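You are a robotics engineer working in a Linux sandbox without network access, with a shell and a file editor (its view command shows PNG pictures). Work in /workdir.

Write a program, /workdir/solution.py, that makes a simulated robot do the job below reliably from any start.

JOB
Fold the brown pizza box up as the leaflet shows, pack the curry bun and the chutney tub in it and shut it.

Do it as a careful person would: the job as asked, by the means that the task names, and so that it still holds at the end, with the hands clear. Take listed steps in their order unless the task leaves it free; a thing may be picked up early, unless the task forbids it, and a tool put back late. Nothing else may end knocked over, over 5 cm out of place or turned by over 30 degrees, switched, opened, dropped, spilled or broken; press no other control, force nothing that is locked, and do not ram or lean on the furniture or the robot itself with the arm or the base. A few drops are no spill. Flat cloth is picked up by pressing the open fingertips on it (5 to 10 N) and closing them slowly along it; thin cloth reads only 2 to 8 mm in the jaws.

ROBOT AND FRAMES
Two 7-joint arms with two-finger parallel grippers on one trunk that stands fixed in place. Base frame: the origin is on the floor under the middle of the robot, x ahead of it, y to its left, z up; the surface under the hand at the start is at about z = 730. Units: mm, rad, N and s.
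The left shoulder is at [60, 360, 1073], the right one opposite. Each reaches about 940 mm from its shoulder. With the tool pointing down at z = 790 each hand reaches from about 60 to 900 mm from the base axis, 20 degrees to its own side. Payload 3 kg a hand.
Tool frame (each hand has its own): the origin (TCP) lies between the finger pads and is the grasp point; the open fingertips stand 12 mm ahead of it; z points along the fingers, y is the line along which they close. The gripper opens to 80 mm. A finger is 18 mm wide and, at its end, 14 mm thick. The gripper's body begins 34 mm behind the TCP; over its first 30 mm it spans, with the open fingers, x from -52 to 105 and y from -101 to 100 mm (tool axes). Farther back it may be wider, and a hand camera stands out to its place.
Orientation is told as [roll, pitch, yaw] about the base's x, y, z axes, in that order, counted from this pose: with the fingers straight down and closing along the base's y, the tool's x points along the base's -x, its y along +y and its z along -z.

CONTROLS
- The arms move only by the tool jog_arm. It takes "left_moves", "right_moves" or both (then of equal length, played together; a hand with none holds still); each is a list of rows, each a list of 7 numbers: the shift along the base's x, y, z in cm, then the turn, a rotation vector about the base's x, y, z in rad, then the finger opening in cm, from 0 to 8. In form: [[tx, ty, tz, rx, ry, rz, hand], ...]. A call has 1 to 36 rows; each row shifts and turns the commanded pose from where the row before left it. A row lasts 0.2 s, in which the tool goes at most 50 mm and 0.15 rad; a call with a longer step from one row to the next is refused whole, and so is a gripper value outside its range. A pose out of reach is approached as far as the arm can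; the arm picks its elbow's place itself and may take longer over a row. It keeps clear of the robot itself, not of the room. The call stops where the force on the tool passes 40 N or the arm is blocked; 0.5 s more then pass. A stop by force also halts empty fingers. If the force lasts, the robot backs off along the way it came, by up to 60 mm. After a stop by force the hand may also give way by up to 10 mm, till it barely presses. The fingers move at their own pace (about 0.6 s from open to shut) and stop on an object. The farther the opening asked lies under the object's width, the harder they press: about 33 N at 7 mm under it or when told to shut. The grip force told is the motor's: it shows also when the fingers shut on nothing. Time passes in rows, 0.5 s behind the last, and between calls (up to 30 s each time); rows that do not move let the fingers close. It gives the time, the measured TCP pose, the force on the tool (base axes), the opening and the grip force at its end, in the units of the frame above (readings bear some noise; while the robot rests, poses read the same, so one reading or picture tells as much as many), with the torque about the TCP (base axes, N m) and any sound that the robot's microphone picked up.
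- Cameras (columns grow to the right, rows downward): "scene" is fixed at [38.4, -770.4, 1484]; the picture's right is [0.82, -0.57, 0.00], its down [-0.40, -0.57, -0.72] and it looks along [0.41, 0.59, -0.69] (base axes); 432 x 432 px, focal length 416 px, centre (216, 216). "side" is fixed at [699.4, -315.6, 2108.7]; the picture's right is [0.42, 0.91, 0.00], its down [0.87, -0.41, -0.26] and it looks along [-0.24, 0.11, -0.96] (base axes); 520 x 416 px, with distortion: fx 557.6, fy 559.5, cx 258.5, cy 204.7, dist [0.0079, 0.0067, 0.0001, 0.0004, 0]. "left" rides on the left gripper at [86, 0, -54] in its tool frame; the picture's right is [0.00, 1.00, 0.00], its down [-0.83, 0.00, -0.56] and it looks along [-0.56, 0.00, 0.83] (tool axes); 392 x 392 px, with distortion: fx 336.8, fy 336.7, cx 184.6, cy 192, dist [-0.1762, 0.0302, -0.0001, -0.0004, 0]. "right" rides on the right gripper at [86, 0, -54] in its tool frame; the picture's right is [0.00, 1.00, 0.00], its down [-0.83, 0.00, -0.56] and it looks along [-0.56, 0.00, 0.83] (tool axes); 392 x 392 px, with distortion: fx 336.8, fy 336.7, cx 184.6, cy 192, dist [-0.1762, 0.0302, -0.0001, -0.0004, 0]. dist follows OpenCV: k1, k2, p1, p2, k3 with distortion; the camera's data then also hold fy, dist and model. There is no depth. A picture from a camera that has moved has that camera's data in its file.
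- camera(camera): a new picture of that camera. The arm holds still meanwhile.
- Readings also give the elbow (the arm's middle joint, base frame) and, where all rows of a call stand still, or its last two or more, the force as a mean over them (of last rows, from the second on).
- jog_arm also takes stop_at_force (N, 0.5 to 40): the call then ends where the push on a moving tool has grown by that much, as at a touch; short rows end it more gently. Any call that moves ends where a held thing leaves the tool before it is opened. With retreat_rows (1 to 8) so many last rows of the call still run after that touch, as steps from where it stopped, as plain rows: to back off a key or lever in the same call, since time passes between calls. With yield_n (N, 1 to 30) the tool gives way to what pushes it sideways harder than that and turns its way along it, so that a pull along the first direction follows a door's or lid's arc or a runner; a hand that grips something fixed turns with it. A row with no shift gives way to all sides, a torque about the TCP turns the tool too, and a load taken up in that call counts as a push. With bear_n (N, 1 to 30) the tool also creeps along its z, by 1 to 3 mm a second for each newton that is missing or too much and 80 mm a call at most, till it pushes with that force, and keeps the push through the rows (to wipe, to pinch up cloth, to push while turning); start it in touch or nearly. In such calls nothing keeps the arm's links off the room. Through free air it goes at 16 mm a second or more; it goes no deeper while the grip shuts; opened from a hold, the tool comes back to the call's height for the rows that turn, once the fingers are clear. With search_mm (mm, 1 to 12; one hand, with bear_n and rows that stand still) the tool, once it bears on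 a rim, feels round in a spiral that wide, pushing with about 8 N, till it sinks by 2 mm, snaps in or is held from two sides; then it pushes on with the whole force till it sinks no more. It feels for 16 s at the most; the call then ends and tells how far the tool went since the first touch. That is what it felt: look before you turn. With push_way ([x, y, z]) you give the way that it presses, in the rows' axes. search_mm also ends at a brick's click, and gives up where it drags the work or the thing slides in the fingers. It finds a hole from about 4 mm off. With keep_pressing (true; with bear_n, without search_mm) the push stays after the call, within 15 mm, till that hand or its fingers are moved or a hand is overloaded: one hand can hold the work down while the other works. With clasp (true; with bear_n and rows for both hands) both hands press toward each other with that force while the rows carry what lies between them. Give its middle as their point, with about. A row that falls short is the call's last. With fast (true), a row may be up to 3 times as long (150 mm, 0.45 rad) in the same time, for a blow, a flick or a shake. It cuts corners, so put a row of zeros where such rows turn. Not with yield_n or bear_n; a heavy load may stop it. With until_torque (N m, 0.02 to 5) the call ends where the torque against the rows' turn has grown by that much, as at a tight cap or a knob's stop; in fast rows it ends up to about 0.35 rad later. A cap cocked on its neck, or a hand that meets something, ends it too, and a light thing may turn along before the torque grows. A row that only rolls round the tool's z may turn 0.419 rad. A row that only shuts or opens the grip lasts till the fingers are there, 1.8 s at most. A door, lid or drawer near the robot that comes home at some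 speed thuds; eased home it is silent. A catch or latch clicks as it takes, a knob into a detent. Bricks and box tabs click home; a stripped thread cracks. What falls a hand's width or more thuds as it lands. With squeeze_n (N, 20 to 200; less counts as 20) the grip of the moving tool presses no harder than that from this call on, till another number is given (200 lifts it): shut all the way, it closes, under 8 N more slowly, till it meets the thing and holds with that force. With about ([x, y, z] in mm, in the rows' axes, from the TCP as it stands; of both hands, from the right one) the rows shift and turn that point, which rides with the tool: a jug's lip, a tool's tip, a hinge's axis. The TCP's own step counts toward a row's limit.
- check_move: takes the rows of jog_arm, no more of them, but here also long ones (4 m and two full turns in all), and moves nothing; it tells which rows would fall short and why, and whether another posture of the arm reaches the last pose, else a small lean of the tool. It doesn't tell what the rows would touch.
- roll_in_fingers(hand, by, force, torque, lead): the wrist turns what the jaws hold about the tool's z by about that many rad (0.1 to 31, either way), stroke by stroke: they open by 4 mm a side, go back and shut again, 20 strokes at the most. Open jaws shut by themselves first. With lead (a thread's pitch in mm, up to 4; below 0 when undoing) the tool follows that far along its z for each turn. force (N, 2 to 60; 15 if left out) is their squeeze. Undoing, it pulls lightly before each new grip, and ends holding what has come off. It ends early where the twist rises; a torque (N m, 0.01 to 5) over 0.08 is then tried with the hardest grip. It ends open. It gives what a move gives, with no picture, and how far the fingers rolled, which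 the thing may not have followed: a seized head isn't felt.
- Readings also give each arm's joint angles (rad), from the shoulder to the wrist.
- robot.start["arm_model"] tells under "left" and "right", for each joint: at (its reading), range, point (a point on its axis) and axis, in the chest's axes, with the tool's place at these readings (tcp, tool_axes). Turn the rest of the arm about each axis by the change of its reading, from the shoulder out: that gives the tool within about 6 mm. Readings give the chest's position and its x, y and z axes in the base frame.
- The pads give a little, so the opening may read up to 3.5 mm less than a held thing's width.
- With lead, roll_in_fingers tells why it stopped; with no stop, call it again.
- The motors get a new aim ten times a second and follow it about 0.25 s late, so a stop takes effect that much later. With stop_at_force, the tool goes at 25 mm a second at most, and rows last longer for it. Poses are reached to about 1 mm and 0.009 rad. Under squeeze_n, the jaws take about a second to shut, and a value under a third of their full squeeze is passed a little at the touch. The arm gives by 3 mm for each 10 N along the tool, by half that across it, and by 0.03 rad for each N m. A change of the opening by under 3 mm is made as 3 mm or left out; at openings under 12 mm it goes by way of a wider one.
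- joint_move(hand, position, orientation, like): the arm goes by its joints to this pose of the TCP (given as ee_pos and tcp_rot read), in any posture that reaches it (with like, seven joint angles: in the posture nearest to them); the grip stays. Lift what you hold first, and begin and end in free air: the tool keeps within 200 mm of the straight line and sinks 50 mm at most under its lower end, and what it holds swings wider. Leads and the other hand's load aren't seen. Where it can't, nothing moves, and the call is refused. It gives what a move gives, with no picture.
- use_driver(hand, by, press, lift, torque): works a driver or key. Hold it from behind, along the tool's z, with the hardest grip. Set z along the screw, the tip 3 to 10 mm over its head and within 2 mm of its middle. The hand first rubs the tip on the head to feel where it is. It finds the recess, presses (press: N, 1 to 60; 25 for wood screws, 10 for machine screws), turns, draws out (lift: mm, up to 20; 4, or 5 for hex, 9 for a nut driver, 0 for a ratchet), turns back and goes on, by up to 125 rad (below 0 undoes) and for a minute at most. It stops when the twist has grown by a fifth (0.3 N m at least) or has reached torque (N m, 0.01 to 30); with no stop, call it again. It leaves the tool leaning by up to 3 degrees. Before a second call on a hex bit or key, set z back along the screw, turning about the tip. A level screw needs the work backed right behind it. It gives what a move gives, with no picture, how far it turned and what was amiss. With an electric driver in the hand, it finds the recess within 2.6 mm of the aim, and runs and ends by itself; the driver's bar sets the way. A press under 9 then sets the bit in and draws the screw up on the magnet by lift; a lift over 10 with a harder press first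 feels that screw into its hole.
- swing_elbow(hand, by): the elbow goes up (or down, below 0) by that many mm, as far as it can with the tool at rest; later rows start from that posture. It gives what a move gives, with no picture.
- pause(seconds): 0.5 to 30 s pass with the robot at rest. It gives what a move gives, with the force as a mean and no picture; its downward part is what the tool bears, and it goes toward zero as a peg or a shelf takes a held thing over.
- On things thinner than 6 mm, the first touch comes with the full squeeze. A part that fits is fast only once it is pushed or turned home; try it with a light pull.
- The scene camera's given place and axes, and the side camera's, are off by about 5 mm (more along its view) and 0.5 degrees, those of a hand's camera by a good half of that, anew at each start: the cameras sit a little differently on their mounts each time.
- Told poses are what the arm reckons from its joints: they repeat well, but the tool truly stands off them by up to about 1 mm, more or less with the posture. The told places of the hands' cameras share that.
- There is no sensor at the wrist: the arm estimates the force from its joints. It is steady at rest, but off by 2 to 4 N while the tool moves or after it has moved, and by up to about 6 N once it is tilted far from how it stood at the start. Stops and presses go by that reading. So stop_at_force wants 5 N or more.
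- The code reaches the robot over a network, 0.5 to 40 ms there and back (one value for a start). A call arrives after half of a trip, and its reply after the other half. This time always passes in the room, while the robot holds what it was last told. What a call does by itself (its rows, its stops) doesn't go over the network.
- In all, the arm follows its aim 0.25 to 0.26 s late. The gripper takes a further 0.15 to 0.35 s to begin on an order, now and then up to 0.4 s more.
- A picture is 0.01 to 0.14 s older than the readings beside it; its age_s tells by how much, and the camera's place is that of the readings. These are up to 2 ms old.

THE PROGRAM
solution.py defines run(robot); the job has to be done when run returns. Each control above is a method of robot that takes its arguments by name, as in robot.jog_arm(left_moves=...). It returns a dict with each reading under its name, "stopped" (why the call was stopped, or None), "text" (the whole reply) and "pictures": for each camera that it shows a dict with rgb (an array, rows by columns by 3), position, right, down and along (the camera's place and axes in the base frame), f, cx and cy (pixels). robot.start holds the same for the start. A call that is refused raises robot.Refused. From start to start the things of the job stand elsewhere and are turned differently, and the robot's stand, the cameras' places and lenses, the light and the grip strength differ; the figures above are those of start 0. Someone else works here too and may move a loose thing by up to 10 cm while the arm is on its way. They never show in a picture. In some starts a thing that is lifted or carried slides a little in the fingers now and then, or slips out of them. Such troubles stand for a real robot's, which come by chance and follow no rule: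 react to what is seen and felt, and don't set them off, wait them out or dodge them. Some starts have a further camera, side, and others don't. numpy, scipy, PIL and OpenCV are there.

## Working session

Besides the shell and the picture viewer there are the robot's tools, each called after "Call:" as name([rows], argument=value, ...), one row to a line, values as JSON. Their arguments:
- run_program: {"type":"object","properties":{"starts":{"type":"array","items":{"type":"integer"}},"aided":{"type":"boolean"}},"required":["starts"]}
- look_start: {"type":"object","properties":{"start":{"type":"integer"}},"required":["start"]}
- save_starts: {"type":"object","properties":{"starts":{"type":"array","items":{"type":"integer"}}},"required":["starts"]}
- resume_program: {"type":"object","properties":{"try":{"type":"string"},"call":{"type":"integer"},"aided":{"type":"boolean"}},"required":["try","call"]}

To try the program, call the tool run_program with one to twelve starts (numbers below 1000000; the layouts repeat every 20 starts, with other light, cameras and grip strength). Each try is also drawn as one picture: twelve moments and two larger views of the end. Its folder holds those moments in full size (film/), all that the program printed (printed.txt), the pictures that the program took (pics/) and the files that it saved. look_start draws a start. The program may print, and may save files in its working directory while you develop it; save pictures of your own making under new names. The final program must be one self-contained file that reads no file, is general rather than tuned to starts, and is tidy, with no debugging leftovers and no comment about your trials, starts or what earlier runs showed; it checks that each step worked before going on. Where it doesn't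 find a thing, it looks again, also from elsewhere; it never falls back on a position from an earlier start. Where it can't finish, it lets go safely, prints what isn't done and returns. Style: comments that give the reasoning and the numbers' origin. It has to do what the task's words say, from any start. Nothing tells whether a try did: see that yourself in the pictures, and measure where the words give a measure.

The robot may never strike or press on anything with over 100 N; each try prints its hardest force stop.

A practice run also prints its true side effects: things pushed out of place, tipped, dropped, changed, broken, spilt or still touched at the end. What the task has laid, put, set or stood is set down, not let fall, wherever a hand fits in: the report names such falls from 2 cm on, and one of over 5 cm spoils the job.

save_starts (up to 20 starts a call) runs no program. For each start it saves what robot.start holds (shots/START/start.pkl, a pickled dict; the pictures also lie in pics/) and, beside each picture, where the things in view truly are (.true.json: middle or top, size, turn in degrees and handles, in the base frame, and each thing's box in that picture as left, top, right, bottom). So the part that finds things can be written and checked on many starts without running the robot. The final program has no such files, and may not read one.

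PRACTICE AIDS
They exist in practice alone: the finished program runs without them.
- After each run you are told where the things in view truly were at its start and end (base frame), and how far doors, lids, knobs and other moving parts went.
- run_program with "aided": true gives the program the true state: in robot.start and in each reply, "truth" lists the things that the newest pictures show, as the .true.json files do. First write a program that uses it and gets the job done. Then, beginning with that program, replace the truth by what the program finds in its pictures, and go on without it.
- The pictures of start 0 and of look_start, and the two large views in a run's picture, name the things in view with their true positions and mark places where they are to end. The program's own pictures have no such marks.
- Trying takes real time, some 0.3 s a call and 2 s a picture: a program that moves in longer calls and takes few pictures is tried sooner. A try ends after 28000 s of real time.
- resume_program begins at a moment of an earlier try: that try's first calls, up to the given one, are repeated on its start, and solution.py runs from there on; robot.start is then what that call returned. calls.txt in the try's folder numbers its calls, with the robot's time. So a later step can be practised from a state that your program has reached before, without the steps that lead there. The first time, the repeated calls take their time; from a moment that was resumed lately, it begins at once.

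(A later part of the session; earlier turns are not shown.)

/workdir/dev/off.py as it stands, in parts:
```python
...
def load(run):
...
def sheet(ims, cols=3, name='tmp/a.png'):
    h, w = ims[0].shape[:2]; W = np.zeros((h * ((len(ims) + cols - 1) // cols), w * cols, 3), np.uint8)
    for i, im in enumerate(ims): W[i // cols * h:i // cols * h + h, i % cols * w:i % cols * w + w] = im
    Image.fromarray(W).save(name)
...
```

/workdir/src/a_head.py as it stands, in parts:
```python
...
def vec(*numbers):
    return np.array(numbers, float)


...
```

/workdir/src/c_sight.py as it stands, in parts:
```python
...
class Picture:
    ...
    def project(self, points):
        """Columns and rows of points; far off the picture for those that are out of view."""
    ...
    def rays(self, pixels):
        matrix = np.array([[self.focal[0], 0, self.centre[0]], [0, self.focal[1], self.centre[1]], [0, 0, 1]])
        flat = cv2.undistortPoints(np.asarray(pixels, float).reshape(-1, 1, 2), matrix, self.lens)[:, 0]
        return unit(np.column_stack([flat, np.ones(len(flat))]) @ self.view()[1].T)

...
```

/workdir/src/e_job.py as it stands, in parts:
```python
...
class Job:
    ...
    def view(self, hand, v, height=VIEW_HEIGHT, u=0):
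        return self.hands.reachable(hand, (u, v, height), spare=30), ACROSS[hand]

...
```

Call:
run_program(starts=[10,3,11,18], aided=true)

```text
start 10: the program ran to its end; ended at 541 s after 320 calls; force stops 0; side effects: none; picture: runs/078_start10/film.png
truly, at the start (base frame, mm): brown pizza box middle [353.0, -227.0, 731.0], turned -177.0 degrees; curry bun middle [443.0, 68.0, 757.0], turned -122.0 degrees; brown pizza box inside top [353.0, -229.0, 733.0], turned -177.0 degrees; chutney tub middle [349.0, 126.0, 756.0], turned -122.0 degrees; brown pizza box left lid wing middle [464.0, -445.0, 731.0], turned to 0.0 degrees (shut 90.0, open 0.0); brown pizza box left back ear middle [467.0, -333.0, 731.0], turned to 0.0 degrees (shut 90.0, open 0.0); serving board middle [409.0, 89.0, 736.0], turned -122.0 degrees; pizza box leaflet middle [675.0, -271.0, 863.0], turned -92.0 degrees; brown pizza box lid middle [365.0, -448.0, 731.0], turned to 0.0 degrees (shut 90.0, open 0.0); brown pizza box back wall middle [359.0, -340.0, 731.0], turned to -0.0 degrees (shut 90.0, open 0.0); brown pizza box left side middle [461.0, -221.0, 731.0], turned to 0.0 degrees (shut 90.0, open 0.0); brown pizza box lid flap middle [371.0, -551.0, 731.0], turned to 0.0 degrees (shut 90.0, open 0.0); brown pizza box right lid wing middle [267.0, -456.0, 731.0], turned to 0.0 degrees (shut 90.0, open 0.0); brown pizza box left front ear middle [454.0, -106.0, 731.0], turned to -0.0 degrees (shut 90.0, open 0.0); brown pizza box right back ear middle [251.0, -346.0, 731.0], turned to 0.0 degrees (shut 90.0, open 0.0); brown pizza box inner wall middle [344.0, -65.0, 731.0], turned to 0.0 degrees (shut 90.0, open 0.0)
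truly, at the end (base frame, mm): brown pizza box middle [400.0, -138.0, 732.0], turned -179.0 degrees; curry bun middle [443.0, 68.0, 757.0], turned -122.0 degrees; brown pizza box inside top [400.0, -139.0, 733.0], turned -179.0 degrees; chutney tub middle [349.0, 126.0, 756.0], turned -122.0 degrees; brown pizza box right lid wing middle [304.0, -363.0, 732.0], turned to 2.7 degrees (shut 90.0, open 0.0); brown pizza box right back ear middle [338.0, -223.0, 753.0], turned to 98.3 degrees (shut 90.0, open 0.0); brown pizza box lid middle [402.0, -359.0, 731.0], turned to 0.0 degrees (shut 90.0, open 0.0); brown pizza box back wall middle [401.0, -251.0, 732.0], turned to -0.0 degrees (shut 90.0, open 0.0); brown pizza box lid flap middle [403.0, -463.0, 732.0], turned to 0.3 degrees (shut 90.0, open 0.0); brown pizza box left back ear middle [464.0, -223.0, 753.0], turned to 95.5 degrees (shut 90.0, open 0.0); brown pizza box right side middle [313.0, -139.0, 753.0], turned to 89.1 degrees (shut 90.0, open 0.0); brown pizza box left lid wing middle [501.0, -361.0, 732.0], turned to 0.2 degrees (shut 90.0, open 0.0); brown pizza box left side middle [487.0, -137.0, 753.0], turned to 88.7 degrees (shut 90.0, open 0.0); brown pizza box right front ear middle [339.0, -50.0, 753.0], turned to 89.5 degrees (shut 90.0, open 0.0); brown pizza box wall top middle [399.0, -49.0, 775.0], turned to 83.2 degrees (shut 90.0, open 0.0); brown pizza box inner wall middle [399.0, -53.0, 754.0], turned to 95.8 degrees (shut 90.0, open 0.0)
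truly, parts that move: brown pizza box left lid wing turns from 90 (shut) to 0 (open) degrees: 0 at the start, 0 to 0.2 on the way, 0.2 at the end; brown pizza box left back ear turns from 90 (shut) to 0 (open) degrees: 0 at the start, 0 to 161.3 on the way, 95.5 at the end; brown pizza box lid turns from 90 (shut) to 0 (open) degrees: 0 at the start, -0.4 to 0.1 on the way, 0 at the end; brown pizza box back wall turns from 90 (shut) to 0 (open) degrees: -0 at the start, -0.3 to 0.4 on the way, -0 at the end; brown pizza box left side turns from 90 (shut) to 0 (open) degrees: 0 at the start, 0 to 122.8 on the way, 88.7 at the end; brown pizza box lid flap turns from 90 (shut) to 0 (open) degrees: 0 at the start, 0 to 0.3 on the way, 0.3 at the end; brown pizza box right lid wing turns from 90 (shut) to 0 (open) degrees: 0 at the start, 0 to 2.7 on the way, 2.7 at the end; brown pizza box left front ear turns from 90 (shut) to 0 (open) degrees: -0 at the start, -0 to 109.9 on the way, 89.5 at the end
Could not fold the front ears in: stopped in row 5 (left hand): the arm was blocked (arm near the other arm); the commanded pose is now the measured one
Could not fold the near wing: left hand out of reach, approached as far as the arm can: row 1 (row 1: the arm would meet the other arm; short by 11.0 mm and 0.0 rad)
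Could not fold the near wing: left hand out of reach, approached as far as the arm can: row 2 (row 2: the arm would meet the other arm; short by 9.0 mm and 0.052 rad)
Could not fold the near wing: it found no way there; nothing moved
Could not fold the near wing: it found no way there; nothing moved
Not done: fold the near wing; fold the far wing; fold the flap; raise back wall and lid; pack the curry bun; pack the chutney tub; shut the box

start 3: the program ran to its end; ended at 362 s after 193 calls; force stops 0; side effects: none; picture: runs/078_start3/film.png
truly, at the start (base frame, mm): brown pizza box middle [376.0, -83.0, 731.0], turned 171.0 degrees; curry bun middle [407.0, 176.0, 757.0], turned 140.0 degrees; brown pizza box inside top [376.0, -85.0, 733.0], turned 171.0 degrees; chutney tub middle [478.0, 260.0, 757.0], turned 140.0 degrees; pizza box leaflet middle [676.0, -199.0, 863.0], turned -96.0 degrees; serving board middle [433.0, 206.0, 736.0], turned 140.0 degrees; brown pizza box left back ear middle [465.0, -211.0, 731.0], turned to 0.0 degrees (shut 90.0, open 0.0); brown pizza box left side middle [483.0, -100.0, 731.0], turned to -0.0 degrees (shut 90.0, open 0.0); brown pizza box left lid wing middle [438.0, -320.0, 731.0], turned to 0.0 degrees (shut 90.0, open 0.0); brown pizza box inner wall middle [401.0, 78.0, 731.0], turned to 0.0 degrees (shut 90.0, open 0.0); brown pizza box wall top middle [398.0, 54.0, 731.0], turned to -0.0 degrees (shut 90.0, open 0.0); hand mill leaflet middle [927.0, -370.0, 863.0], turned -90.0 degrees; brown pizza box front wall middle [394.0, 29.0, 732.0], turned to -0.0 degrees (shut 90.0, open 0.0); brown pizza box back wall middle [358.0, -195.0, 731.0], turned to 0.0 degrees (shut 90.0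, open 0.0); brown pizza box left front ear middle [501.0, 14.0, 732.0], turned to -0.0 degrees (shut 90.0, open 0.0); brown pizza box right front ear middle [287.0, 48.0, 732.0], turned to -0.0 degrees (shut 90.0, open 0.0)
truly, at the end (base frame, mm): brown pizza box middle [387.0, -132.0, 731.0], turned -178.0 degrees; curry bun middle [405.0, 177.0, 757.0], turned 139.0 degrees; brown pizza box inside top [387.0, -134.0, 733.0], turned -178.0 degrees; chutney tub middle [478.0, 260.0, 756.0], turned 139.0 degrees; brown pizza box back wall middle [391.0, -246.0, 732.0], turned to 0.2 degrees (shut 90.0, open 0.0); brown pizza box left back ear middle [485.0, -241.0, 752.0], turned to 0.1 degrees (shut 90.0, open 0.0); brown pizza box left side middle [481.0, -129.0, 752.0], turned to 69.7 degrees (shut 90.0, open 0.0); brown pizza box right back ear middle [297.0, -249.0, 752.0], turned to 0.0 degrees (shut 90.0, open 0.0); brown pizza box left front ear middle [475.0, -13.0, 752.0], turned to 0.8 degrees (shut 90.0, open 0.0); brown pizza box right side middle [293.0, -136.0, 752.0], turned to 70.0 degrees (shut 90.0, open 0.0); brown pizza box front wall middle [382.0, -19.0, 732.0], turned to 0.5 degrees (shut 90.0, open 0.0); brown pizza box wall top middle [381.0, 6.0, 732.0], turned to -0.1 degrees (shut 90.0, open 0.0); brown pizza box lid middle [396.0, -354.0, 732.0], turned to -0.3 degrees (shut 90.0, open 0.0); brown pizza box inner wall middle [380.0, 30.0, 732.0], turned to -0.1 degrees (shut 90.0, open 0.0); brown pizza box left lid wing middle [494.0, -352.0, 732.0], turned to 0.0 degrees (shut 90.0, open 0.0); brown pizza box right lid wing middle [297.0, -360.0, 732.0], turned to 0.0 degrees (shut 90.0, open 0.0)
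truly, parts that move: brown pizza box left back ear turns from 90 (shut) to 0 (open) degrees: 0 at the start, 0 to 0.1 on the way, 0.1 at the end; brown pizza box left side turns from 90 (shut) to 0 (open) degrees: -0 at the start, -0 to 118 on the way, 69.7 at the end; brown pizza box left lid wing turns from 90 (shut) to 0 (open) degrees: 0 at the start, 0 to 0 on the way, 0 at the end; brown pizza box inner wall turns from 90 (shut) to 0 (open) degrees: 0 at the start, -0.1 to 0 on the way, -0.1 at the end; brown pizza box wall top turns from 90 (shut) to 0 (open) degrees: -0 at the start, -0.1 to -0 on the way, -0.1 at the end; brown pizza box front wall turns from 90 (shut) to 0 (open) degrees: -0 at the start, -0 to 1.1 on the way, 0.5 at the end; brown pizza box back wall turns from 90 (shut) to 0 (open) degrees: 0 at the start, 0 to 0.3 on the way, 0.2 at the end; brown pizza box left front ear turns from 90 (shut) to 0 (open) degrees: -0 at the start, -0 to 1.2 on the way, 0.8 at the end
Could not fold the far side up: it does not stay up
Could not fold the far side up: it does not stay up
Could not fold the far side up: it does not stay up
Could not fold the far side up: left hand out of reach, approached as far as the arm can: row 6 (row 6: the arm would meet the other arm; short by 13.0 mm and 0.0 rad)
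The right hand could not draw back: right hand out of reach, approached as far as the arm can: row 4 (row 4: the arm would meet the other arm; short by 11.0 mm and 0.0 rad)
Not done: fold the far side up; fold the back ears in; fold the front ears in; fold the front wall up; lock the inner wall; move the tray within reach; set the back ears; fold the near wing; fold the far wing; fold the flap; raise back wall and lid; pack the curry bun; pack the chutney tub; shut the box

start 11: the program ran to its end; ended at 902 s after 508 calls; force stops 6, the hardest at 40 N; side effects: none; picture: runs/078_start11/film.png
truly, at the start (base frame, mm): brown pizza box middle [431.0, -168.0, 731.0], turned -168.0 degrees; curry bun middle [510.0, 194.0, 757.0], turned -77.0 degrees; brown pizza box inside top [431.0, -170.0, 733.0], turned -168.0 degrees; chutney tub middle [403.0, 170.0, 756.0], turned -77.0 degrees; serving board middle [471.0, 185.0, 736.0], turned -77.0 degrees; pizza box leaflet middle [684.0, -182.0, 863.0], turned -84.0 degrees; brown pizza box left back ear middle [560.0, -255.0, 731.0], turned to 0.0 degrees (shut 90.0, open 0.0); brown pizza box left lid wing middle [575.0, -366.0, 731.0], turned to 0.0 degrees (shut 90.0, open 0.0); brown pizza box back wall middle [455.0, -279.0, 731.0], turned to -0.0 degrees (shut 90.0, open 0.0); brown pizza box left side middle [537.0, -145.0, 731.0], turned to 0.0 degrees (shut 90.0, open 0.0); brown pizza box left front ear middle [512.0, -32.0, 731.0], turned to -0.0 degrees (shut 90.0, open 0.0); brown pizza box lid middle [478.0, -384.0, 731.0], turned to 0.0 degrees (shut 90.0, open 0.0); brown pizza box inner wall middle [397.0, -9.0, 731.0], turned to 0.0 degrees (shut 90.0, open 0.0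); brown pizza box wall top middle [402.0, -33.0, 731.0], turned to 0.0 degrees (shut 90.0, open 0.0); brown pizza box right back ear middle [349.0, -301.0, 731.0], turned to 0.0 degrees (shut 90.0, open 0.0); brown pizza box front wall middle [407.0, -57.0, 731.0], turned to -0.0 degrees (shut 90.0, open 0.0)
truly, at the end (base frame, mm): brown pizza box middle [399.0, -104.0, 732.0], turned 174.0 degrees; curry bun middle [510.0, 194.0, 757.0], turned -77.0 degrees; brown pizza box inside top [399.0, -105.0, 733.0], turned 174.0 degrees; chutney tub middle [403.0, 170.0, 756.0], turned -77.0 degrees; brown pizza box lid flap middle [365.0, -426.0, 732.0], turned to 1.4 degrees (shut 90.0, open 0.0); brown pizza box lid middle [376.0, -324.0, 731.0], turned to 0.3 degrees (shut 90.0, open 0.0); brown pizza box left back ear middle [452.0, -196.0, 754.0], turned to 95.2 degrees (shut 90.0, open 0.0); brown pizza box back wall middle [387.0, -216.0, 732.0], turned to -0.3 degrees (shut 90.0, open 0.0); brown pizza box left lid wing middle [456.0, -335.0, 748.0], turned to 93.3 degrees (shut 90.0, open 0.0); brown pizza box right back ear middle [328.0, -182.0, 754.0], turned to 96.3 degrees (shut 90.0, open 0.0); brown pizza box right lid wing middle [296.0, -318.0, 748.0], turned to 97.6 degrees (shut 90.0, open 0.0); brown pizza box left side middle [486.0, -113.0, 753.0], turned to 88.7 degrees (shut 90.0, open 0.0); brown pizza box right side middle [313.0, -94.0, 753.0], turned to 88.6 degrees (shut 90.0, open 0.0); brown pizza box wall top middle [409.0, -15.0, 775.0], turned to 83.1 degrees (shut 90.0, open 0.0); brown pizza box inner wall middle [408.0, -19.0, 754.0], turned to 95.9 degrees (shut 90.0, open 0.0); brown pizza box front wall middle [409.0, -12.0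, 753.0], turned to 89.3 degrees (shut 90.0, open 0.0)
truly, parts that move: brown pizza box left back ear turns from 90 (shut) to 0 (open) degrees: 0 at the start, 0 to 162.3 on the way, 95.2 at the end; brown pizza box left lid wing turns from 90 (shut) to 0 (open) degrees: 0 at the start, 0 to 155.9 on the way, 93.3 at the end; brown pizza box back wall turns from 90 (shut) to 0 (open) degrees: -0 at the start, -0.6 to 0.4 on the way, -0.3 at the end; brown pizza box left side turns from 90 (shut) to 0 (open) degrees: 0 at the start, 0 to 118.1 on the way, 88.7 at the end; brown pizza box left front ear turns from 90 (shut) to 0 (open) degrees: -0 at the start, -0 to 110.4 on the way, 89.5 at the end; brown pizza box lid turns from 90 (shut) to 0 (open) degrees: 0 at the start, -0.5 to 0.4 on the way, 0.3 at the end; brown pizza box inner wall turns from 90 (shut) to 0 (open) degrees: 0 at the start, -1.6 to 108.4 on the way, 95.9 at the end; brown pizza box wall top turns from 90 (shut) to 0 (open) degrees: 0 at the start, -0.7 to 97.7 on the way, 83.1 at the end
Could not fold the near wing: left hand out of reach, approached as far as the arm can: row 1 (row 1: the arm would meet the other arm; short by 13.0 mm and 0.0 rad)
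Could not fold the flap: stopped in row 2 (left hand): the arm was blocked (hand on the other arm); the commanded pose is now the measured one
Could not fold the flap: it springs back too far
Could not fold the flap: stopped in row 4 (left hand): the arm was blocked (hand on something outside); the commanded pose is now the measured one
Could not fold the flap: right hand out of reach, approached as far as the arm can: row 2 (row 2: the arm would meet the other arm; short by 3.0 mm and 0.0 rad)
The right hand could not draw back: right hand out of reach, approached as far as the arm can: row 1 (row 1: the arm would meet the other arm; short by 15.0 mm and 0.0 rad)
Not done: fold the flap; raise back wall and lid; pack the curry bun; pack the chutney tub; shut the box

start 18: the program ran to its end; ended at 42 s after 31 calls; force stops 0; side effects: pressed on wallx- with the arm or base; picture: runs/078_start18/film.png
truly, at the start (base frame, mm): brown pizza box middle [423.0, 32.0, 732.0], turned -178.0 degrees; curry bun middle [452.0, 289.0, 757.0], turned 120.0 degrees; brown pizza box inside top [423.0, 31.0, 733.0], turned -178.0 degrees; chutney tub middle [547.0, 345.0, 757.0], turned 120.0 degrees; pizza box leaflet middle [665.0, -155.0, 863.0], turned -92.0 degrees; brown pizza box left back ear middle [535.0, -76.0, 731.0], turned to 0.0 degrees (shut 90.0, open 0.0); serving board middle [487.0, 310.0, 736.0], turned 120.0 degrees; brown pizza box left side middle [531.0, 37.0, 731.0], turned to 0.0 degrees (shut 90.0, open 0.0); brown pizza box left lid wing middle [530.0, -188.0, 731.0], turned to 0.0 degrees (shut 90.0, open 0.0); brown pizza box back wall middle [427.0, -81.0, 731.0], turned to 0.0 degrees (shut 90.0, open 0.0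); brown pizza box inner wall middle [417.0, 195.0, 731.0], turned to -0.0 degrees (shut 90.0, open 0.0); brown pizza box left front ear middle [526.0, 152.0, 732.0], turned to -0.0 degrees (shut 90.0, open 0.0); brown pizza box wall top middle [418.0, 171.0, 732.0], turned to -0.0 degrees (shut 90.0, open 0.0); brown pizza box lid middle [432.0, -189.0, 731.0], turned to 0.0 degrees (shut 90.0, open 0.0); brown pizza box front wall middle [419.0, 146.0, 732.0], turned to 0.0 degrees (shut 90.0, open 0.0); teal t-shirt middle [472.0, 690.0, 752.0], its own corners (two of the hem, then the upper outer ends) [[421.0, 667.0, 733.0], [476.0, 696.0, 732.0], [504.0, 628.0, 731.0], [428.0, 805.0, 731.0]], the middle of its top edge [517.0, 725.0, 732.0], 22% lying open
truly, at the end (base frame, mm): brown pizza box middle [423.0, 32.0, 732.0], turned -178.0 degrees; curry bun middle [452.0, 289.0, 757.0], turned 120.0 degrees; brown pizza box inside top [423.0, 31.0, 733.0], turned -178.0 degrees; chutney tub middle [547.0, 345.0, 757.0], turned 120.0 degrees; brown pizza box lid flap middle [436.0, -292.0, 731.0], turned to 0.0 degrees (shut 90.0, open 0.0); brown pizza box front wall middle [419.0, 146.0, 732.0], turned to 0.0 degrees (shut 90.0, open 0.0); brown pizza box left side middle [531.0, 37.0, 731.0], turned to 0.0 degrees (shut 90.0, open 0.0); brown pizza box wall top middle [418.0, 171.0, 732.0], turned to -0.0 degrees (shut 90.0, open 0.0); brown pizza box right side middle [315.0, 28.0, 732.0], turned to -0.0 degrees (shut 90.0, open 0.0); brown pizza box left front ear middle [526.0, 152.0, 732.0], turned to -0.0 degrees (shut 90.0, open 0.0); brown pizza box inner wall middle [417.0, 195.0, 731.0], turned to -0.0 degrees (shut 90.0, open 0.0); brown pizza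 box back wall middle [427.0, -81.0, 731.0], turned to 0.0 degrees (shut 90.0, open 0.0); brown pizza box right front ear middle [311.0, 144.0, 732.0], turned to -0.0 degrees (shut 90.0, open 0.0); brown pizza box left back ear middle [535.0, -76.0, 731.0], turned to 0.0 degrees (shut 90.0, open 0.0); brown pizza box right back ear middle [320.0, -84.0, 731.0], turned to 0.0 degrees (shut 90.0, open 0.0); brown pizza box lid middle [432.0, -189.0, 731.0], turned to 0.0 degrees (shut 90.0, open 0.0)
truly, parts that move: brown pizza box left back ear turns from 90 (shut) to 0 (open) degrees: 0 at the start, 0 to 0 on the way, 0 at the end; brown pizza box left side turns from 90 (shut) to 0 (open) degrees: 0 at the start, 0 to 0 on the way, 0 at the end; brown pizza box left lid wing turns from 90 (shut) to 0 (open) degrees: 0 at the start, 0 to 0 on the way, 0 at the end; brown pizza box back wall turns from 90 (shut) to 0 (open) degrees: 0 at the start, 0 to 0 on the way, 0 at the end; brown pizza box inner wall turns from 90 (shut) to 0 (open) degrees: -0 at the start, -0 to -0 on the way, -0 at the end; brown pizza box left front ear turns from 90 (shut) to 0 (open) degrees: -0 at the start, -0 to -0 on the way, -0 at the end; brown pizza box wall top turns from 90 (shut) to 0 (open) degrees: -0 at the start, -0 to -0 on the way, -0 at the end; brown pizza box lid turns from 90 (shut) to 0 (open) degrees: 0 at the start, 0 to 0 on the way, 0 at the end
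Could not find the blank: stopped (right hand): the arm was blocked; the commanded pose is now the measured one
Could not find the blank: stopped in row 2 (right hand): the arm was blocked (forearm on something outside); the commanded pose is now the measured one
The left hand could not draw back: stopped in row 1 (right hand): the arm was blocked; the commanded pose is now the measured one
Could not find the blank: stopped in row 2 (right hand): the arm was blocked; the commanded pose is now the measured one
Could not find the blank: stopped (right hand): the arm was blocked; the commanded pose is now the measured one
Not done: find the blank; fold the near side up; move the blank to free room; fold the far side up; fold the back ears in; fold the front ears in; fold the front wall up; lock the inner wall; move the tray within reach; set the back ears; fold the near wing; fold the far wing; fold the flap; raise back wall and lid; pack the curry bun; pack the chutney tub; shut the box
```

```bash
cd /workdir; ./lg 078_start18 . 250 | head -30; echo; ./lg 078_start3 '==|!!|STOP|SHORT|fit|bend' 200 | head -70
```

```text
== find the blank t=0 elbows [array([  30.,  353., 1398.]), array([ 245., -268., 1326.])]
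[1] fly_both L(429.9 299.6 320.0) F(0 1 0) R(429.9 -89.8 319.4) F(1 1 0) box<423 32 732 2/0> bun<452 289 757 120/0> tub<547 345 757 120/0> board<487 310 736 120/0> leaf<665 -155 863 -92/0>
[4] fly_both L(430.3 60.0 319.4) F(0 0 -0) R(429.7 -369.7 320.6) F(2 1 -0)
[7] take_posture R(438.4 -520.4 288.0) F(0 -1 0) STOP stopped (right hand): the arm was blocked; the commanded pose is now the measured one | the right forearm leant on something, up to 195 N | hardest press of base, trunk or arm so far: 185 N
!! find the blank Failed('stopped (right hand): the arm was blocked; the commanded pose is now the measured one')
[8] let_go L(430.1 60.4 319.7) F(0 1 -1) | the right forearm leant on something, up to 68 N | hardest press of base, trunk or arm so far: 185 N
[9] let_go L(430.2 60.5 319.7) F(0 1 -1) | the right forearm leant on something, up to 66 N | hardest press of base, trunk or arm so far: 185 N
[10] let_go R(438.1 -520.1 288.3) F(-1 -1 0) | the right forearm leant on something, up to 66 N | hardest press of base, trunk or arm so far: 185 N
[11] let_go R(438.1 -520.1 288.3) F(-0 -1 0) | the right forearm leant on something, up to 66 N | hardest press of base, trunk or arm so far: 185 N
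[12] fly_both L(430.2 61.9 320.5) F(0 0 -0) R(437.8 -518.7 288.1) F(0 -0 -1) STOP stopped in row 2 (right hand): the arm was blocked (forearm on something outside); the commanded pose is now t | the right forearm leant on something, up to 100 N | har
!! find the blank Failed('stopped in row 2 (right hand): the arm was blocked (forearm on something outside); the commanded pose is now the measured one')
[13] let_go L(430.1 61.6 320.5) F(1 0 -0) STOP stopped in row 1 (right hand): the arm was blocked; the commanded pose is now the measured one | the right forearm leant on something, up to 28 N | hardest press of base, trunk or arm so far: 185 N
[14] let_go R(437.7 -518.9 288.1) F(0 0 -1) | hardest press of base, trunk or arm so far: 185 N
[15] let_go R(437.7 -518.9 288.1) F(0 0 -1) | the right forearm leant on something, up to 4 N | hardest press of base, trunk or arm so far: 185 N
[16] fly_both L(429.7 63.2 320.2) F(0 0 -0) R(437.5 -516.7 287.9) F(1 2 -0) STOP stopped in row 2 (right hand): the arm was blocked; the commanded pose is now the measured one | the right forearm leant on something, up to 17 N | hardest press of base
!! find the blank Failed('stopped in row 2 (right hand): the arm was blocked; the commanded pose is now the measured one')
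[17] let_go L(430.1 64.6 320.0) F(0 0 -1) | hardest press of base, trunk or arm so far: 185 N
[18] let_go L(430.4 66.3 319.0) F(-0 -0 -0) | hardest press of base, trunk or arm so far: 185 N
[19] let_go R(437.7 -517.1 287.7) F(0 2 -0) | hardest press of base, trunk or arm so far: 185 N
[20] let_go R(437.7 -517.1 287.7) F(0 2 -0) | hardest press of base, trunk or arm so far: 185 N
[21] fly_both L(430.4 299.4 320.6) F(0 0 -1) R(430.0 -89.9 319.6) F(0 2 0) | hardest press of base, trunk or arm so far: 185 N
[24] fly_both L(429.7 61.3 320.2) F(0 -0 -0) R(429.8 -369.4 319.1) F(2 -1 1) | hardest press of base, trunk or arm so far: 185 N
[27] take_posture R(446.7 -455.1 257.1) F(1 2 2) STOP stopped (right hand): the arm was blocked; the commanded pose is now the measured one | the right forearm leant on something, up to 40 N | hardest press of base, trunk or arm so far: 185 N
!! find the blank Failed('stopped (right hand): the arm was blocked; the commanded pose is now the measured one')
[28] let_go L(429.5 59.9 319.9) F(2 1 -0) | hardest press of base, trunk or arm so far: 185 N
[29] let_go L(428.9 58.4 319.9) F(1 1 -0) | hardest press of base, trunk or arm so far: 185 N
[30] let_go R(446.4 -456.8 256.2) F(3 1 1) | hardest press of base, trunk or arm so far: 185 N
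[31] let_go R(446.5 -458.8 255.4) F(3 1 1) | hardest press of base, trunk or arm so far: 185 N
real time 57 s

== find the blank t=0 elbows [array([ -17.,  358., 1390.]), array([ 176., -334., 1377.])]
    fit 0.96 err(-0.4 -1.2 0.0)
== fold the near side up t=16 elbows [array([ 235.,  357., 1349.]), array([  96., -678., 1136.])]
    fit 0.94 0.2s err(-0.2 -0.7 -0.0)
    fit 0.94 0.2s err(-0.2 -0.8 -0.4) Rs 0/0
    fit 0.94 0.2s err(-0.8 -0.7 -0.4) Rs 3/3
    fit 0.94 0.2s err(0.2 -1.0 -0.2) Rs 12/12
    fit 0.95 0.2s err(0.3 -1.0 -0.2)
[55] bend L(-97.1 57.7 10.1) F(-3 1 0) R(0.2 -58.0 3.1) F(0 -4 24)
[56] bend L(-28.9 57.6 33.4) F(-7 0 6) R(1.0 -57.5 2.9) F(3 -3 23) Rs=119 box<375 -83 731 -10/0> bun<407 177 757 139/0>
[58] bend L(-86.8 58.6 85.5) F(-2 0 -1) R(1.1 -57.2 2.9) F(4 -2 22) Rs=70
    fit 0.89 0.3s err(-0.3 -0.6 0.4) Rs 67/70
== move the blank to free room t=106 elbows [array([ 169.,  414., 1376.]), array([ 291., -590., 1089.])]
    fit 0.99 0.1s err(-0.3 -0.5 0.3)
    fit 0.99 0.3s err(-0.4 -0.6 0.2)
== fold the far side up t=128 elbows [array([ 200.,  323., 1366.]), array([ 140., -661., 1171.])]
    fit 0.99 0.3s err(-0.0 -0.5 0.2)
    fit 0.98 0.2s err(-0.6 -1.4 -0.1) Ls 1/0
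    fit 0.99 0.2s err(-0.7 -1.7 0.3) Ls 9/8
    fit 0.85 0.2s err(-0.8 -1.3 0.3)
[106] bend L(98.2 57.5 10.8) F(-1 1 1) R(0.7 -57.5 2.8) F(1 -6 25)
[107] bend L(30.0 58.6 34.6) F(1 2 6) R(-0.4 -56.6 2.7) F(-2 -4 25) Ls=117 box<390 -135 731 1/0>
[109] bend L(86.7 59.1 86.1) F(-3 1 -2) R(-0.4 -56.4 2.7) F(-2 -3 24) Ls=69
    fit 0.64 0.4s err(-17.8 -0.2 -0.1) Ls 36/69
!! fold the far side up Failed('it does not stay up')
    fit 0.94 0.3s err(-0.5 -0.5 0.0)
    fit 0.91 0.3s err(-0.5 -1.3 -0.0)
    fit 0.90 0.3s err(-0.5 -1.1 -0.0)
[132] bend L(72.6 57.6 10.6) F(-3 -0 -0) R(0.6 -57.9 2.9) F(0 -5 23)
[133] bend L(31.5 59.1 33.7) F(5 1 4) R(-0.0 -57.3 3.0) F(-1 -3 22) Ls=117
[135] bend L(86.5 58.9 85.7) F(-3 -1 -0) R(-0.4 -57.1 3.0) F(-1 -3 22) Ls=69
    fit 0.67 0.4s err(-16.5 -0.9 -0.7) Ls 40/69
!! fold the far side up Failed('it does not stay up')
    fit 0.92 0.3s err(-0.8 -0.7 0.5)
    fit 0.84 0.3s err(-0.7 -1.3 0.5)
    fit 0.85 0.3s err(-0.7 -1.2 0.5)
[159] bend L(71.9 58.1 10.5) F(-2 1 1) R(0.6 -58.3 3.0) F(0 -4 25)
[160] bend L(32.2 58.5 33.6) F(6 2 3) g80.1/0.9N R(-0.0 -57.4 3.1) F(0 -4 24) Ls=117
[162] bend L(87.0 58.7 86.7) F(-3 1 -2) R(-0.5 -57.2 3.1) F(-1 -3 24) Ls=69
    fit 0.67 0.4s err(-17.1 -1.4 -0.5) Ls 38/69
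!! fold the far side up Failed('it does not stay up')
    fit 0.97 0.3s err(0.1 -0.8 0.0)
    fit 0.85 0.2s err(0.1 -1.2 0.0)
    fit 0.91 0.2s err(-0.1 -1.4 -0.0)
[186] bend L(72.4 57.3 9.9) F(-3 -0 0) R(0.1 -57.4 2.8) F(1 -5 24)
[187] bend L(31.8 59.2 33.5) F(4 1 3) g80.1/1.0N R(-0.1 -57.0 3.0) F(1 -4 23) Ls=118
[189] bend L(74.0 59.2 34.2) F(-3 0 -1) R(-0.6 -56.7 3.0) F(-0 -4 23) Ls=70 SHORT row 6 (row 6: the arm would meet the other arm; short by 13.0 mm and 0.0 rad)
!! fold the far side up Failed('left hand out of reach, approached as far as the arm can: row 6 (row 6: the arm would meet the other arm; short by 13.0 mm and 0.0 rad)')
[193] let_go R(-0.2 -58.1 54.4) F(1 -1 -2) SHORT row 4 (row 4: the arm would meet the other arm; short by 11.0 mm and 0.0 rad)
```

View /workdir/runs/078_start18/film.png

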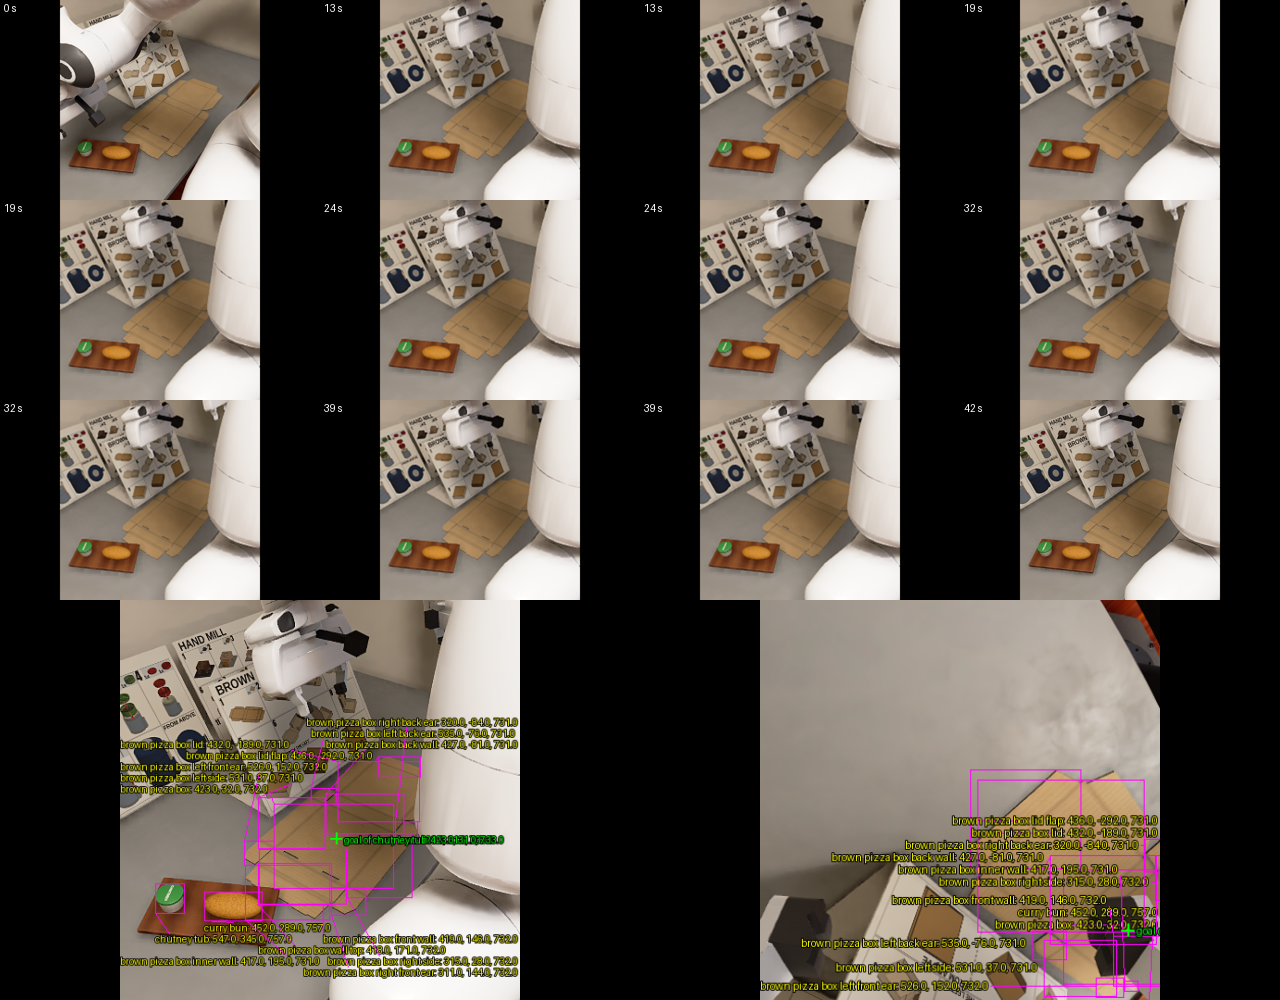

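```bash
cd /workdir; cat > tmp/t11.py <<'EOF'
exec(open('dev/off.py').read())
S, cams = load('078_start18')
ims = [np.clip(d['P'].rgb, 0, 255).astype(np.uint8) for d in S[:4]]
for n in ('scene', 'side', 'right', 'left'):
    ims.append(cv2.resize(np.array(Image.open(f'shots/18/pics/000_{n}.png').convert('RGB')), (392, 392)))
sheet(ims, 4)
for d in S[:4]: print(d['cam'], d['pic']['position'])
EOF
python3 tmp/t11.py; ls shots/18/pics; cat runs/078_start18/calls.txt | sed -n 5,9p | cut -c1-600
```

```text
left [ 379.4  301.4 1145. ]
right [ 378.5  -90.9 1143.9]
left [ 379.5   61.4 1144.3]
right [ 379.4 -369.9 1145.7]
000_left.json
000_left.png
000_left.true.json
000_right.json
000_right.png
000_right.true.json
000_scene.json
000_scene.png
000_scene.true.json
000_side.json
000_side.png
000_side.true.json
5 4.0 s camera
6 4.0 s camera
7 13.1 s joint_move
8 14.9 s jog_arm
9 15.6 s jog_arm
```

View /workdir/tmp/a.png

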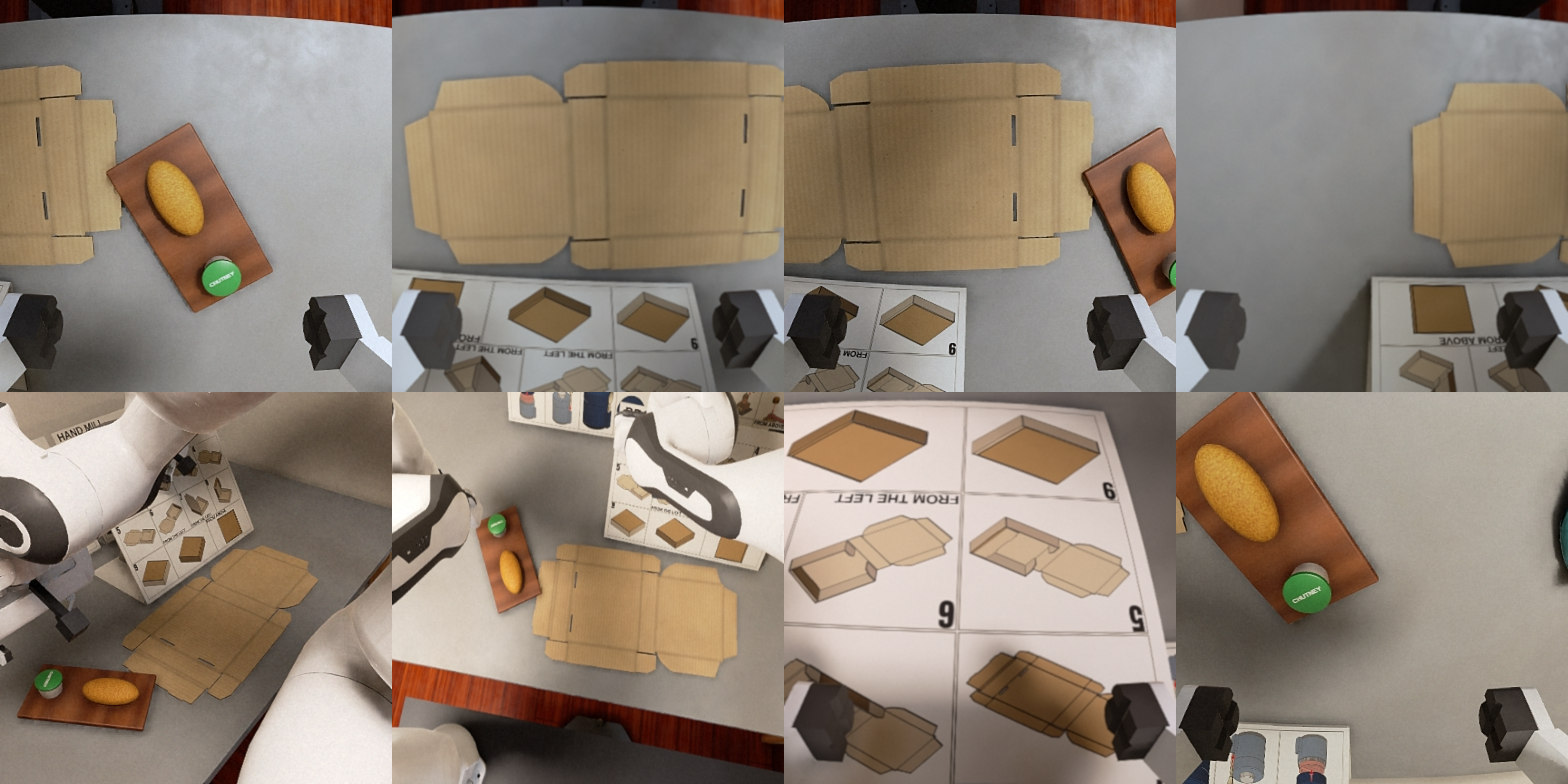

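```bash
cd /workdir; cat > tmp/t11.py <<'EOF'
exec(open('dev/off.py').read())
import json
S, cams = load('078_start18'); P = S[3]['P']
im = P.rgb[:30, :70].astype(int)
for r in (2, 8, 14): print([tuple(im[r, c]) for c in range(24, 56, 4)][:8].__repr__().replace('np.int64', ''))
for px in ((38, 2), (38, 12), (44, 2), (44, 12)):
    ray = P.rays([px])[0]; eye = P.view()[0]; print(px, eye - ray * eye[2] / ray[2])
ims = []
for s in range(20):
    d = json.load(open(f'shots/{s}/pics/000_scene.json')); print(s, d['position'], end='; ')
    im = cv2.resize(np.array(Image.open(f'shots/{s}/pics/000_scene.png').convert('RGB')), (330, 330)); cv2.putText(im, str(s), (5, 25), 0, 1, (255, 0, 0), 2); ims.append(im)
sheet(ims, 5)
EOF
python3 tmp/t11.py
```

```text
[((98), (81), (73)), ((98), (80), (72)), ((98), (81), (72)), ((98), (81), (72)), ((99), (80), (71)), ((98), (79), (71)), ((98), (79), (71)), ((95), (76), (67))]
[((99), (82), (74)), ((98), (81), (73)), ((98), (82), (73)), ((98), (79), (71)), ((97), (78), (68)), ((98), (79), (69)), ((97), (78), (69)), ((95), (77), (68))]
[((98), (81), (72)), ((99), (82), (73)), ((98), (80), (73)), ((98), (80), (71)), ((98), (79), (71)), ((97), (78), (69)), ((95), (77), (69)), ((93), (76), (68))]
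(38, 2) [ -84.91 -870.64    0.  ]
(38, 12) [ -48.93 -870.07    0.  ]
(44, 2) [ -82.72 -848.47    0.  ]
(44, 12) [ -46.88 -847.95    0.  ]
0 [38.4, -770.4, 1484.0]; 1 [184.7, -626.6, 1431.1]; 2 [952.8, -589.7, 1532.1]; 3 [-58.8, -657.9, 1342.0]; 4 [220.7, -770.1, 1511.4]; 5 [85.5, -789.9, 1381.9]; 6 [893.4, 483.4, 1403.8]; 7 [205.0, -662.4, 1560.9]; 8 [-183.0, 353.5, 1355.5]; 9 [60.6, -672.8, 1494.0]; 10 [-153.0, 314.9, 1415.9]; 11 [-73.9, 315.0, 1538.8]; 12 [-5.1, -741.4, 1356.5]; 13 [211.2, -570.2, 1510.4]; 14 [962.5, -374.0, 1603.8]; 15 [410.9, -774.9, 1615.8]; 16 [20.3, -690.4, 1411.2]; 17 [169.3, -751.0, 1556.1]; 18 [10.8, 621.4, 1399.8]; 19 [331.0, 626.3, 1330.4]; 
```

View /workdir/tmp/a.png

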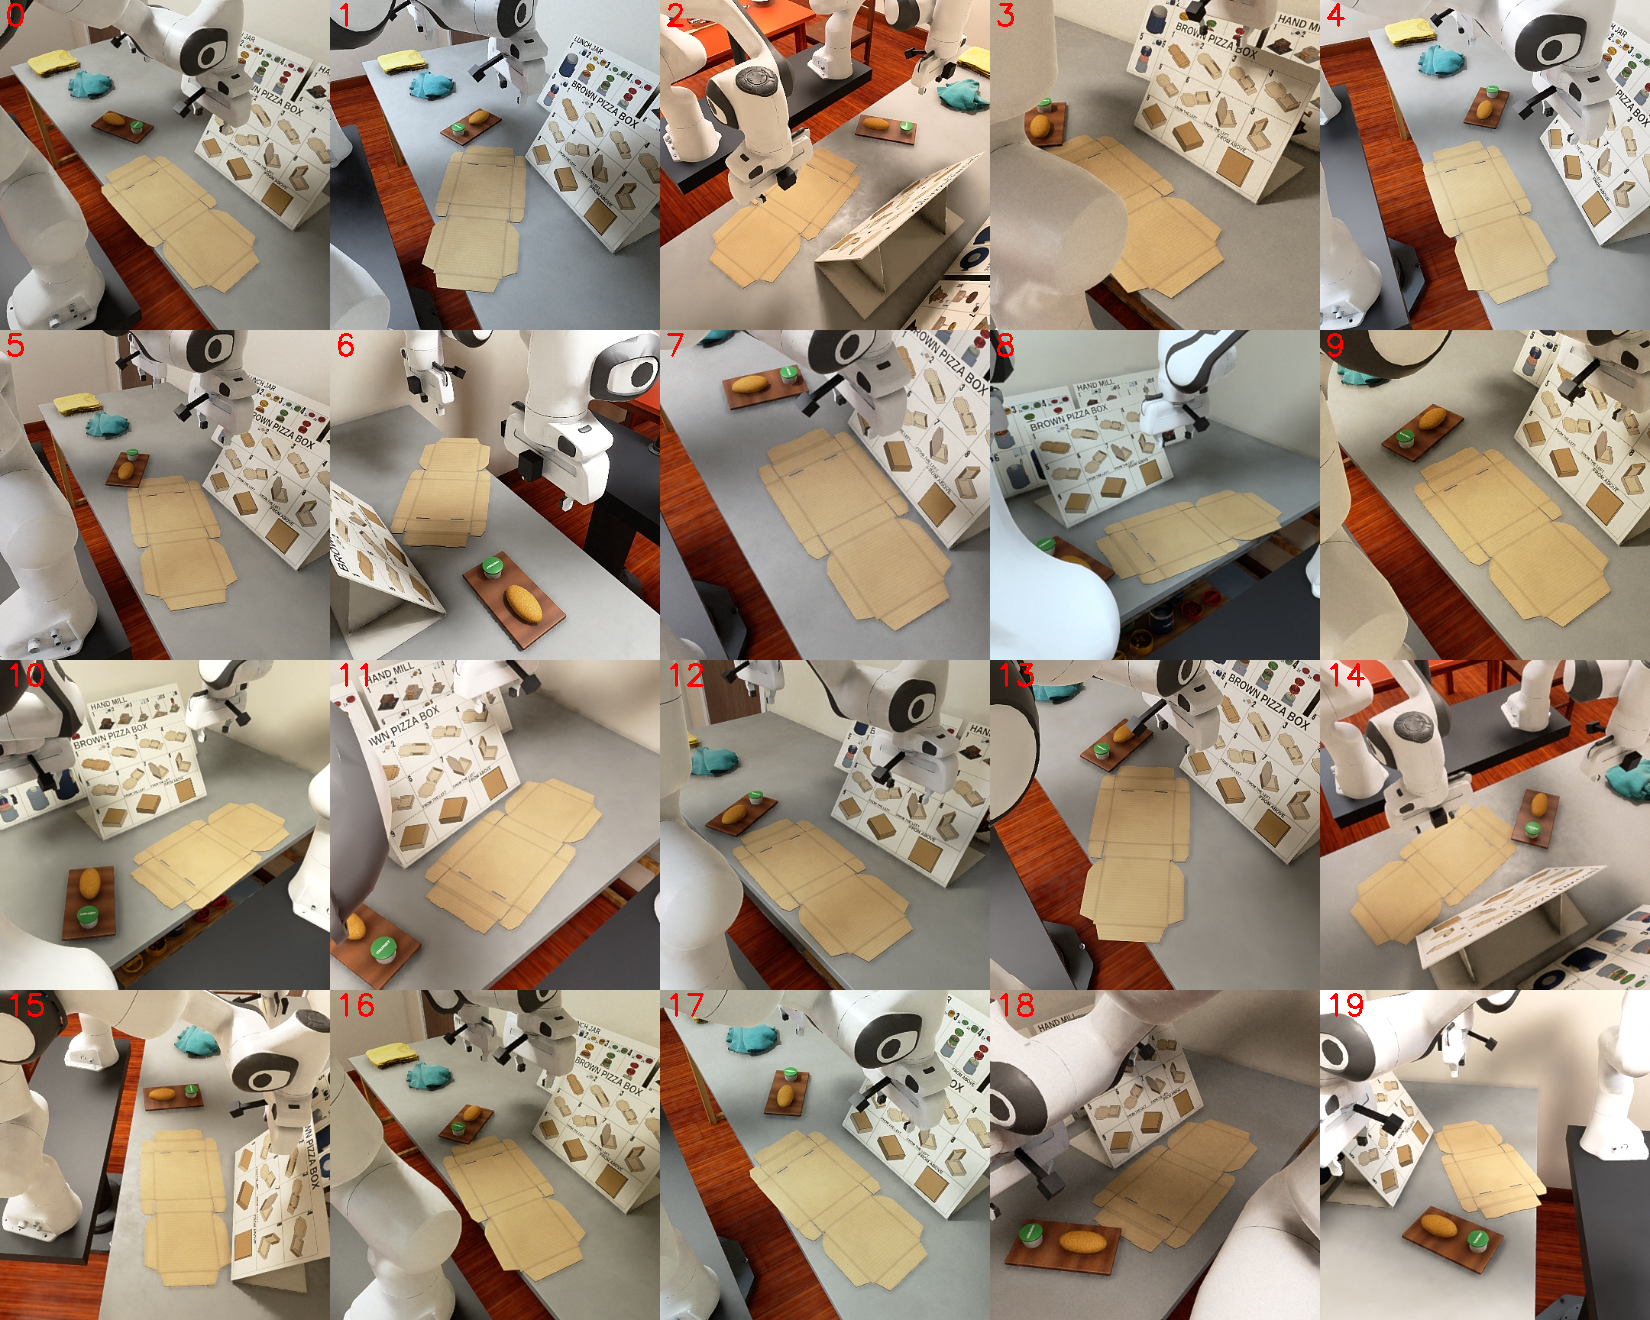

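```bash
cd /workdir; cat > tmp/t11.py <<'EOF'
exec(open('dev/off.py').read())
import json
seen = {}
for d in sorted(glob.glob('runs/*/shots.pkl'))[::-1]:
    run = d.split('/')[1]; s = int(run.split('start')[1])
    if s in seen or int(run[:3]) < 45: continue
    try: S, cams = load(run)
    except Exception as e: continue
    if len(S) < 4 or S[3]['n'] > 7: continue
    seen[s] = S[3]
ims = []
for s, d in sorted(seen.items()):
    P = d['P']; im = np.clip(P.rgb, 0, 255).astype(np.uint8)[:130, :200].copy(); im = cv2.resize(im, None, fx=2, fy=2)
    for y in range(-1100, -600, 100):
        q = (P.project(vec([-100, y, 0], [100, y, 0])) * 2).astype(int); cv2.line(im, tuple(q[0]), tuple(q[1]), (0, 255, 0), 1); cv2.putText(im, str(-y // 100), tuple(q[1] + (-5, 12)), 0, .4, (0, 255, 0))
    cv2.putText(im, f"{s} box y {d['box']['y'] if 'box' in d else 0}", (200, 250), 0, .6, (0, 0, 255), 2); ims.append(im)
sheet(ims, 4)
EOF
python3 tmp/t11.py
```

```text
(no output)
```

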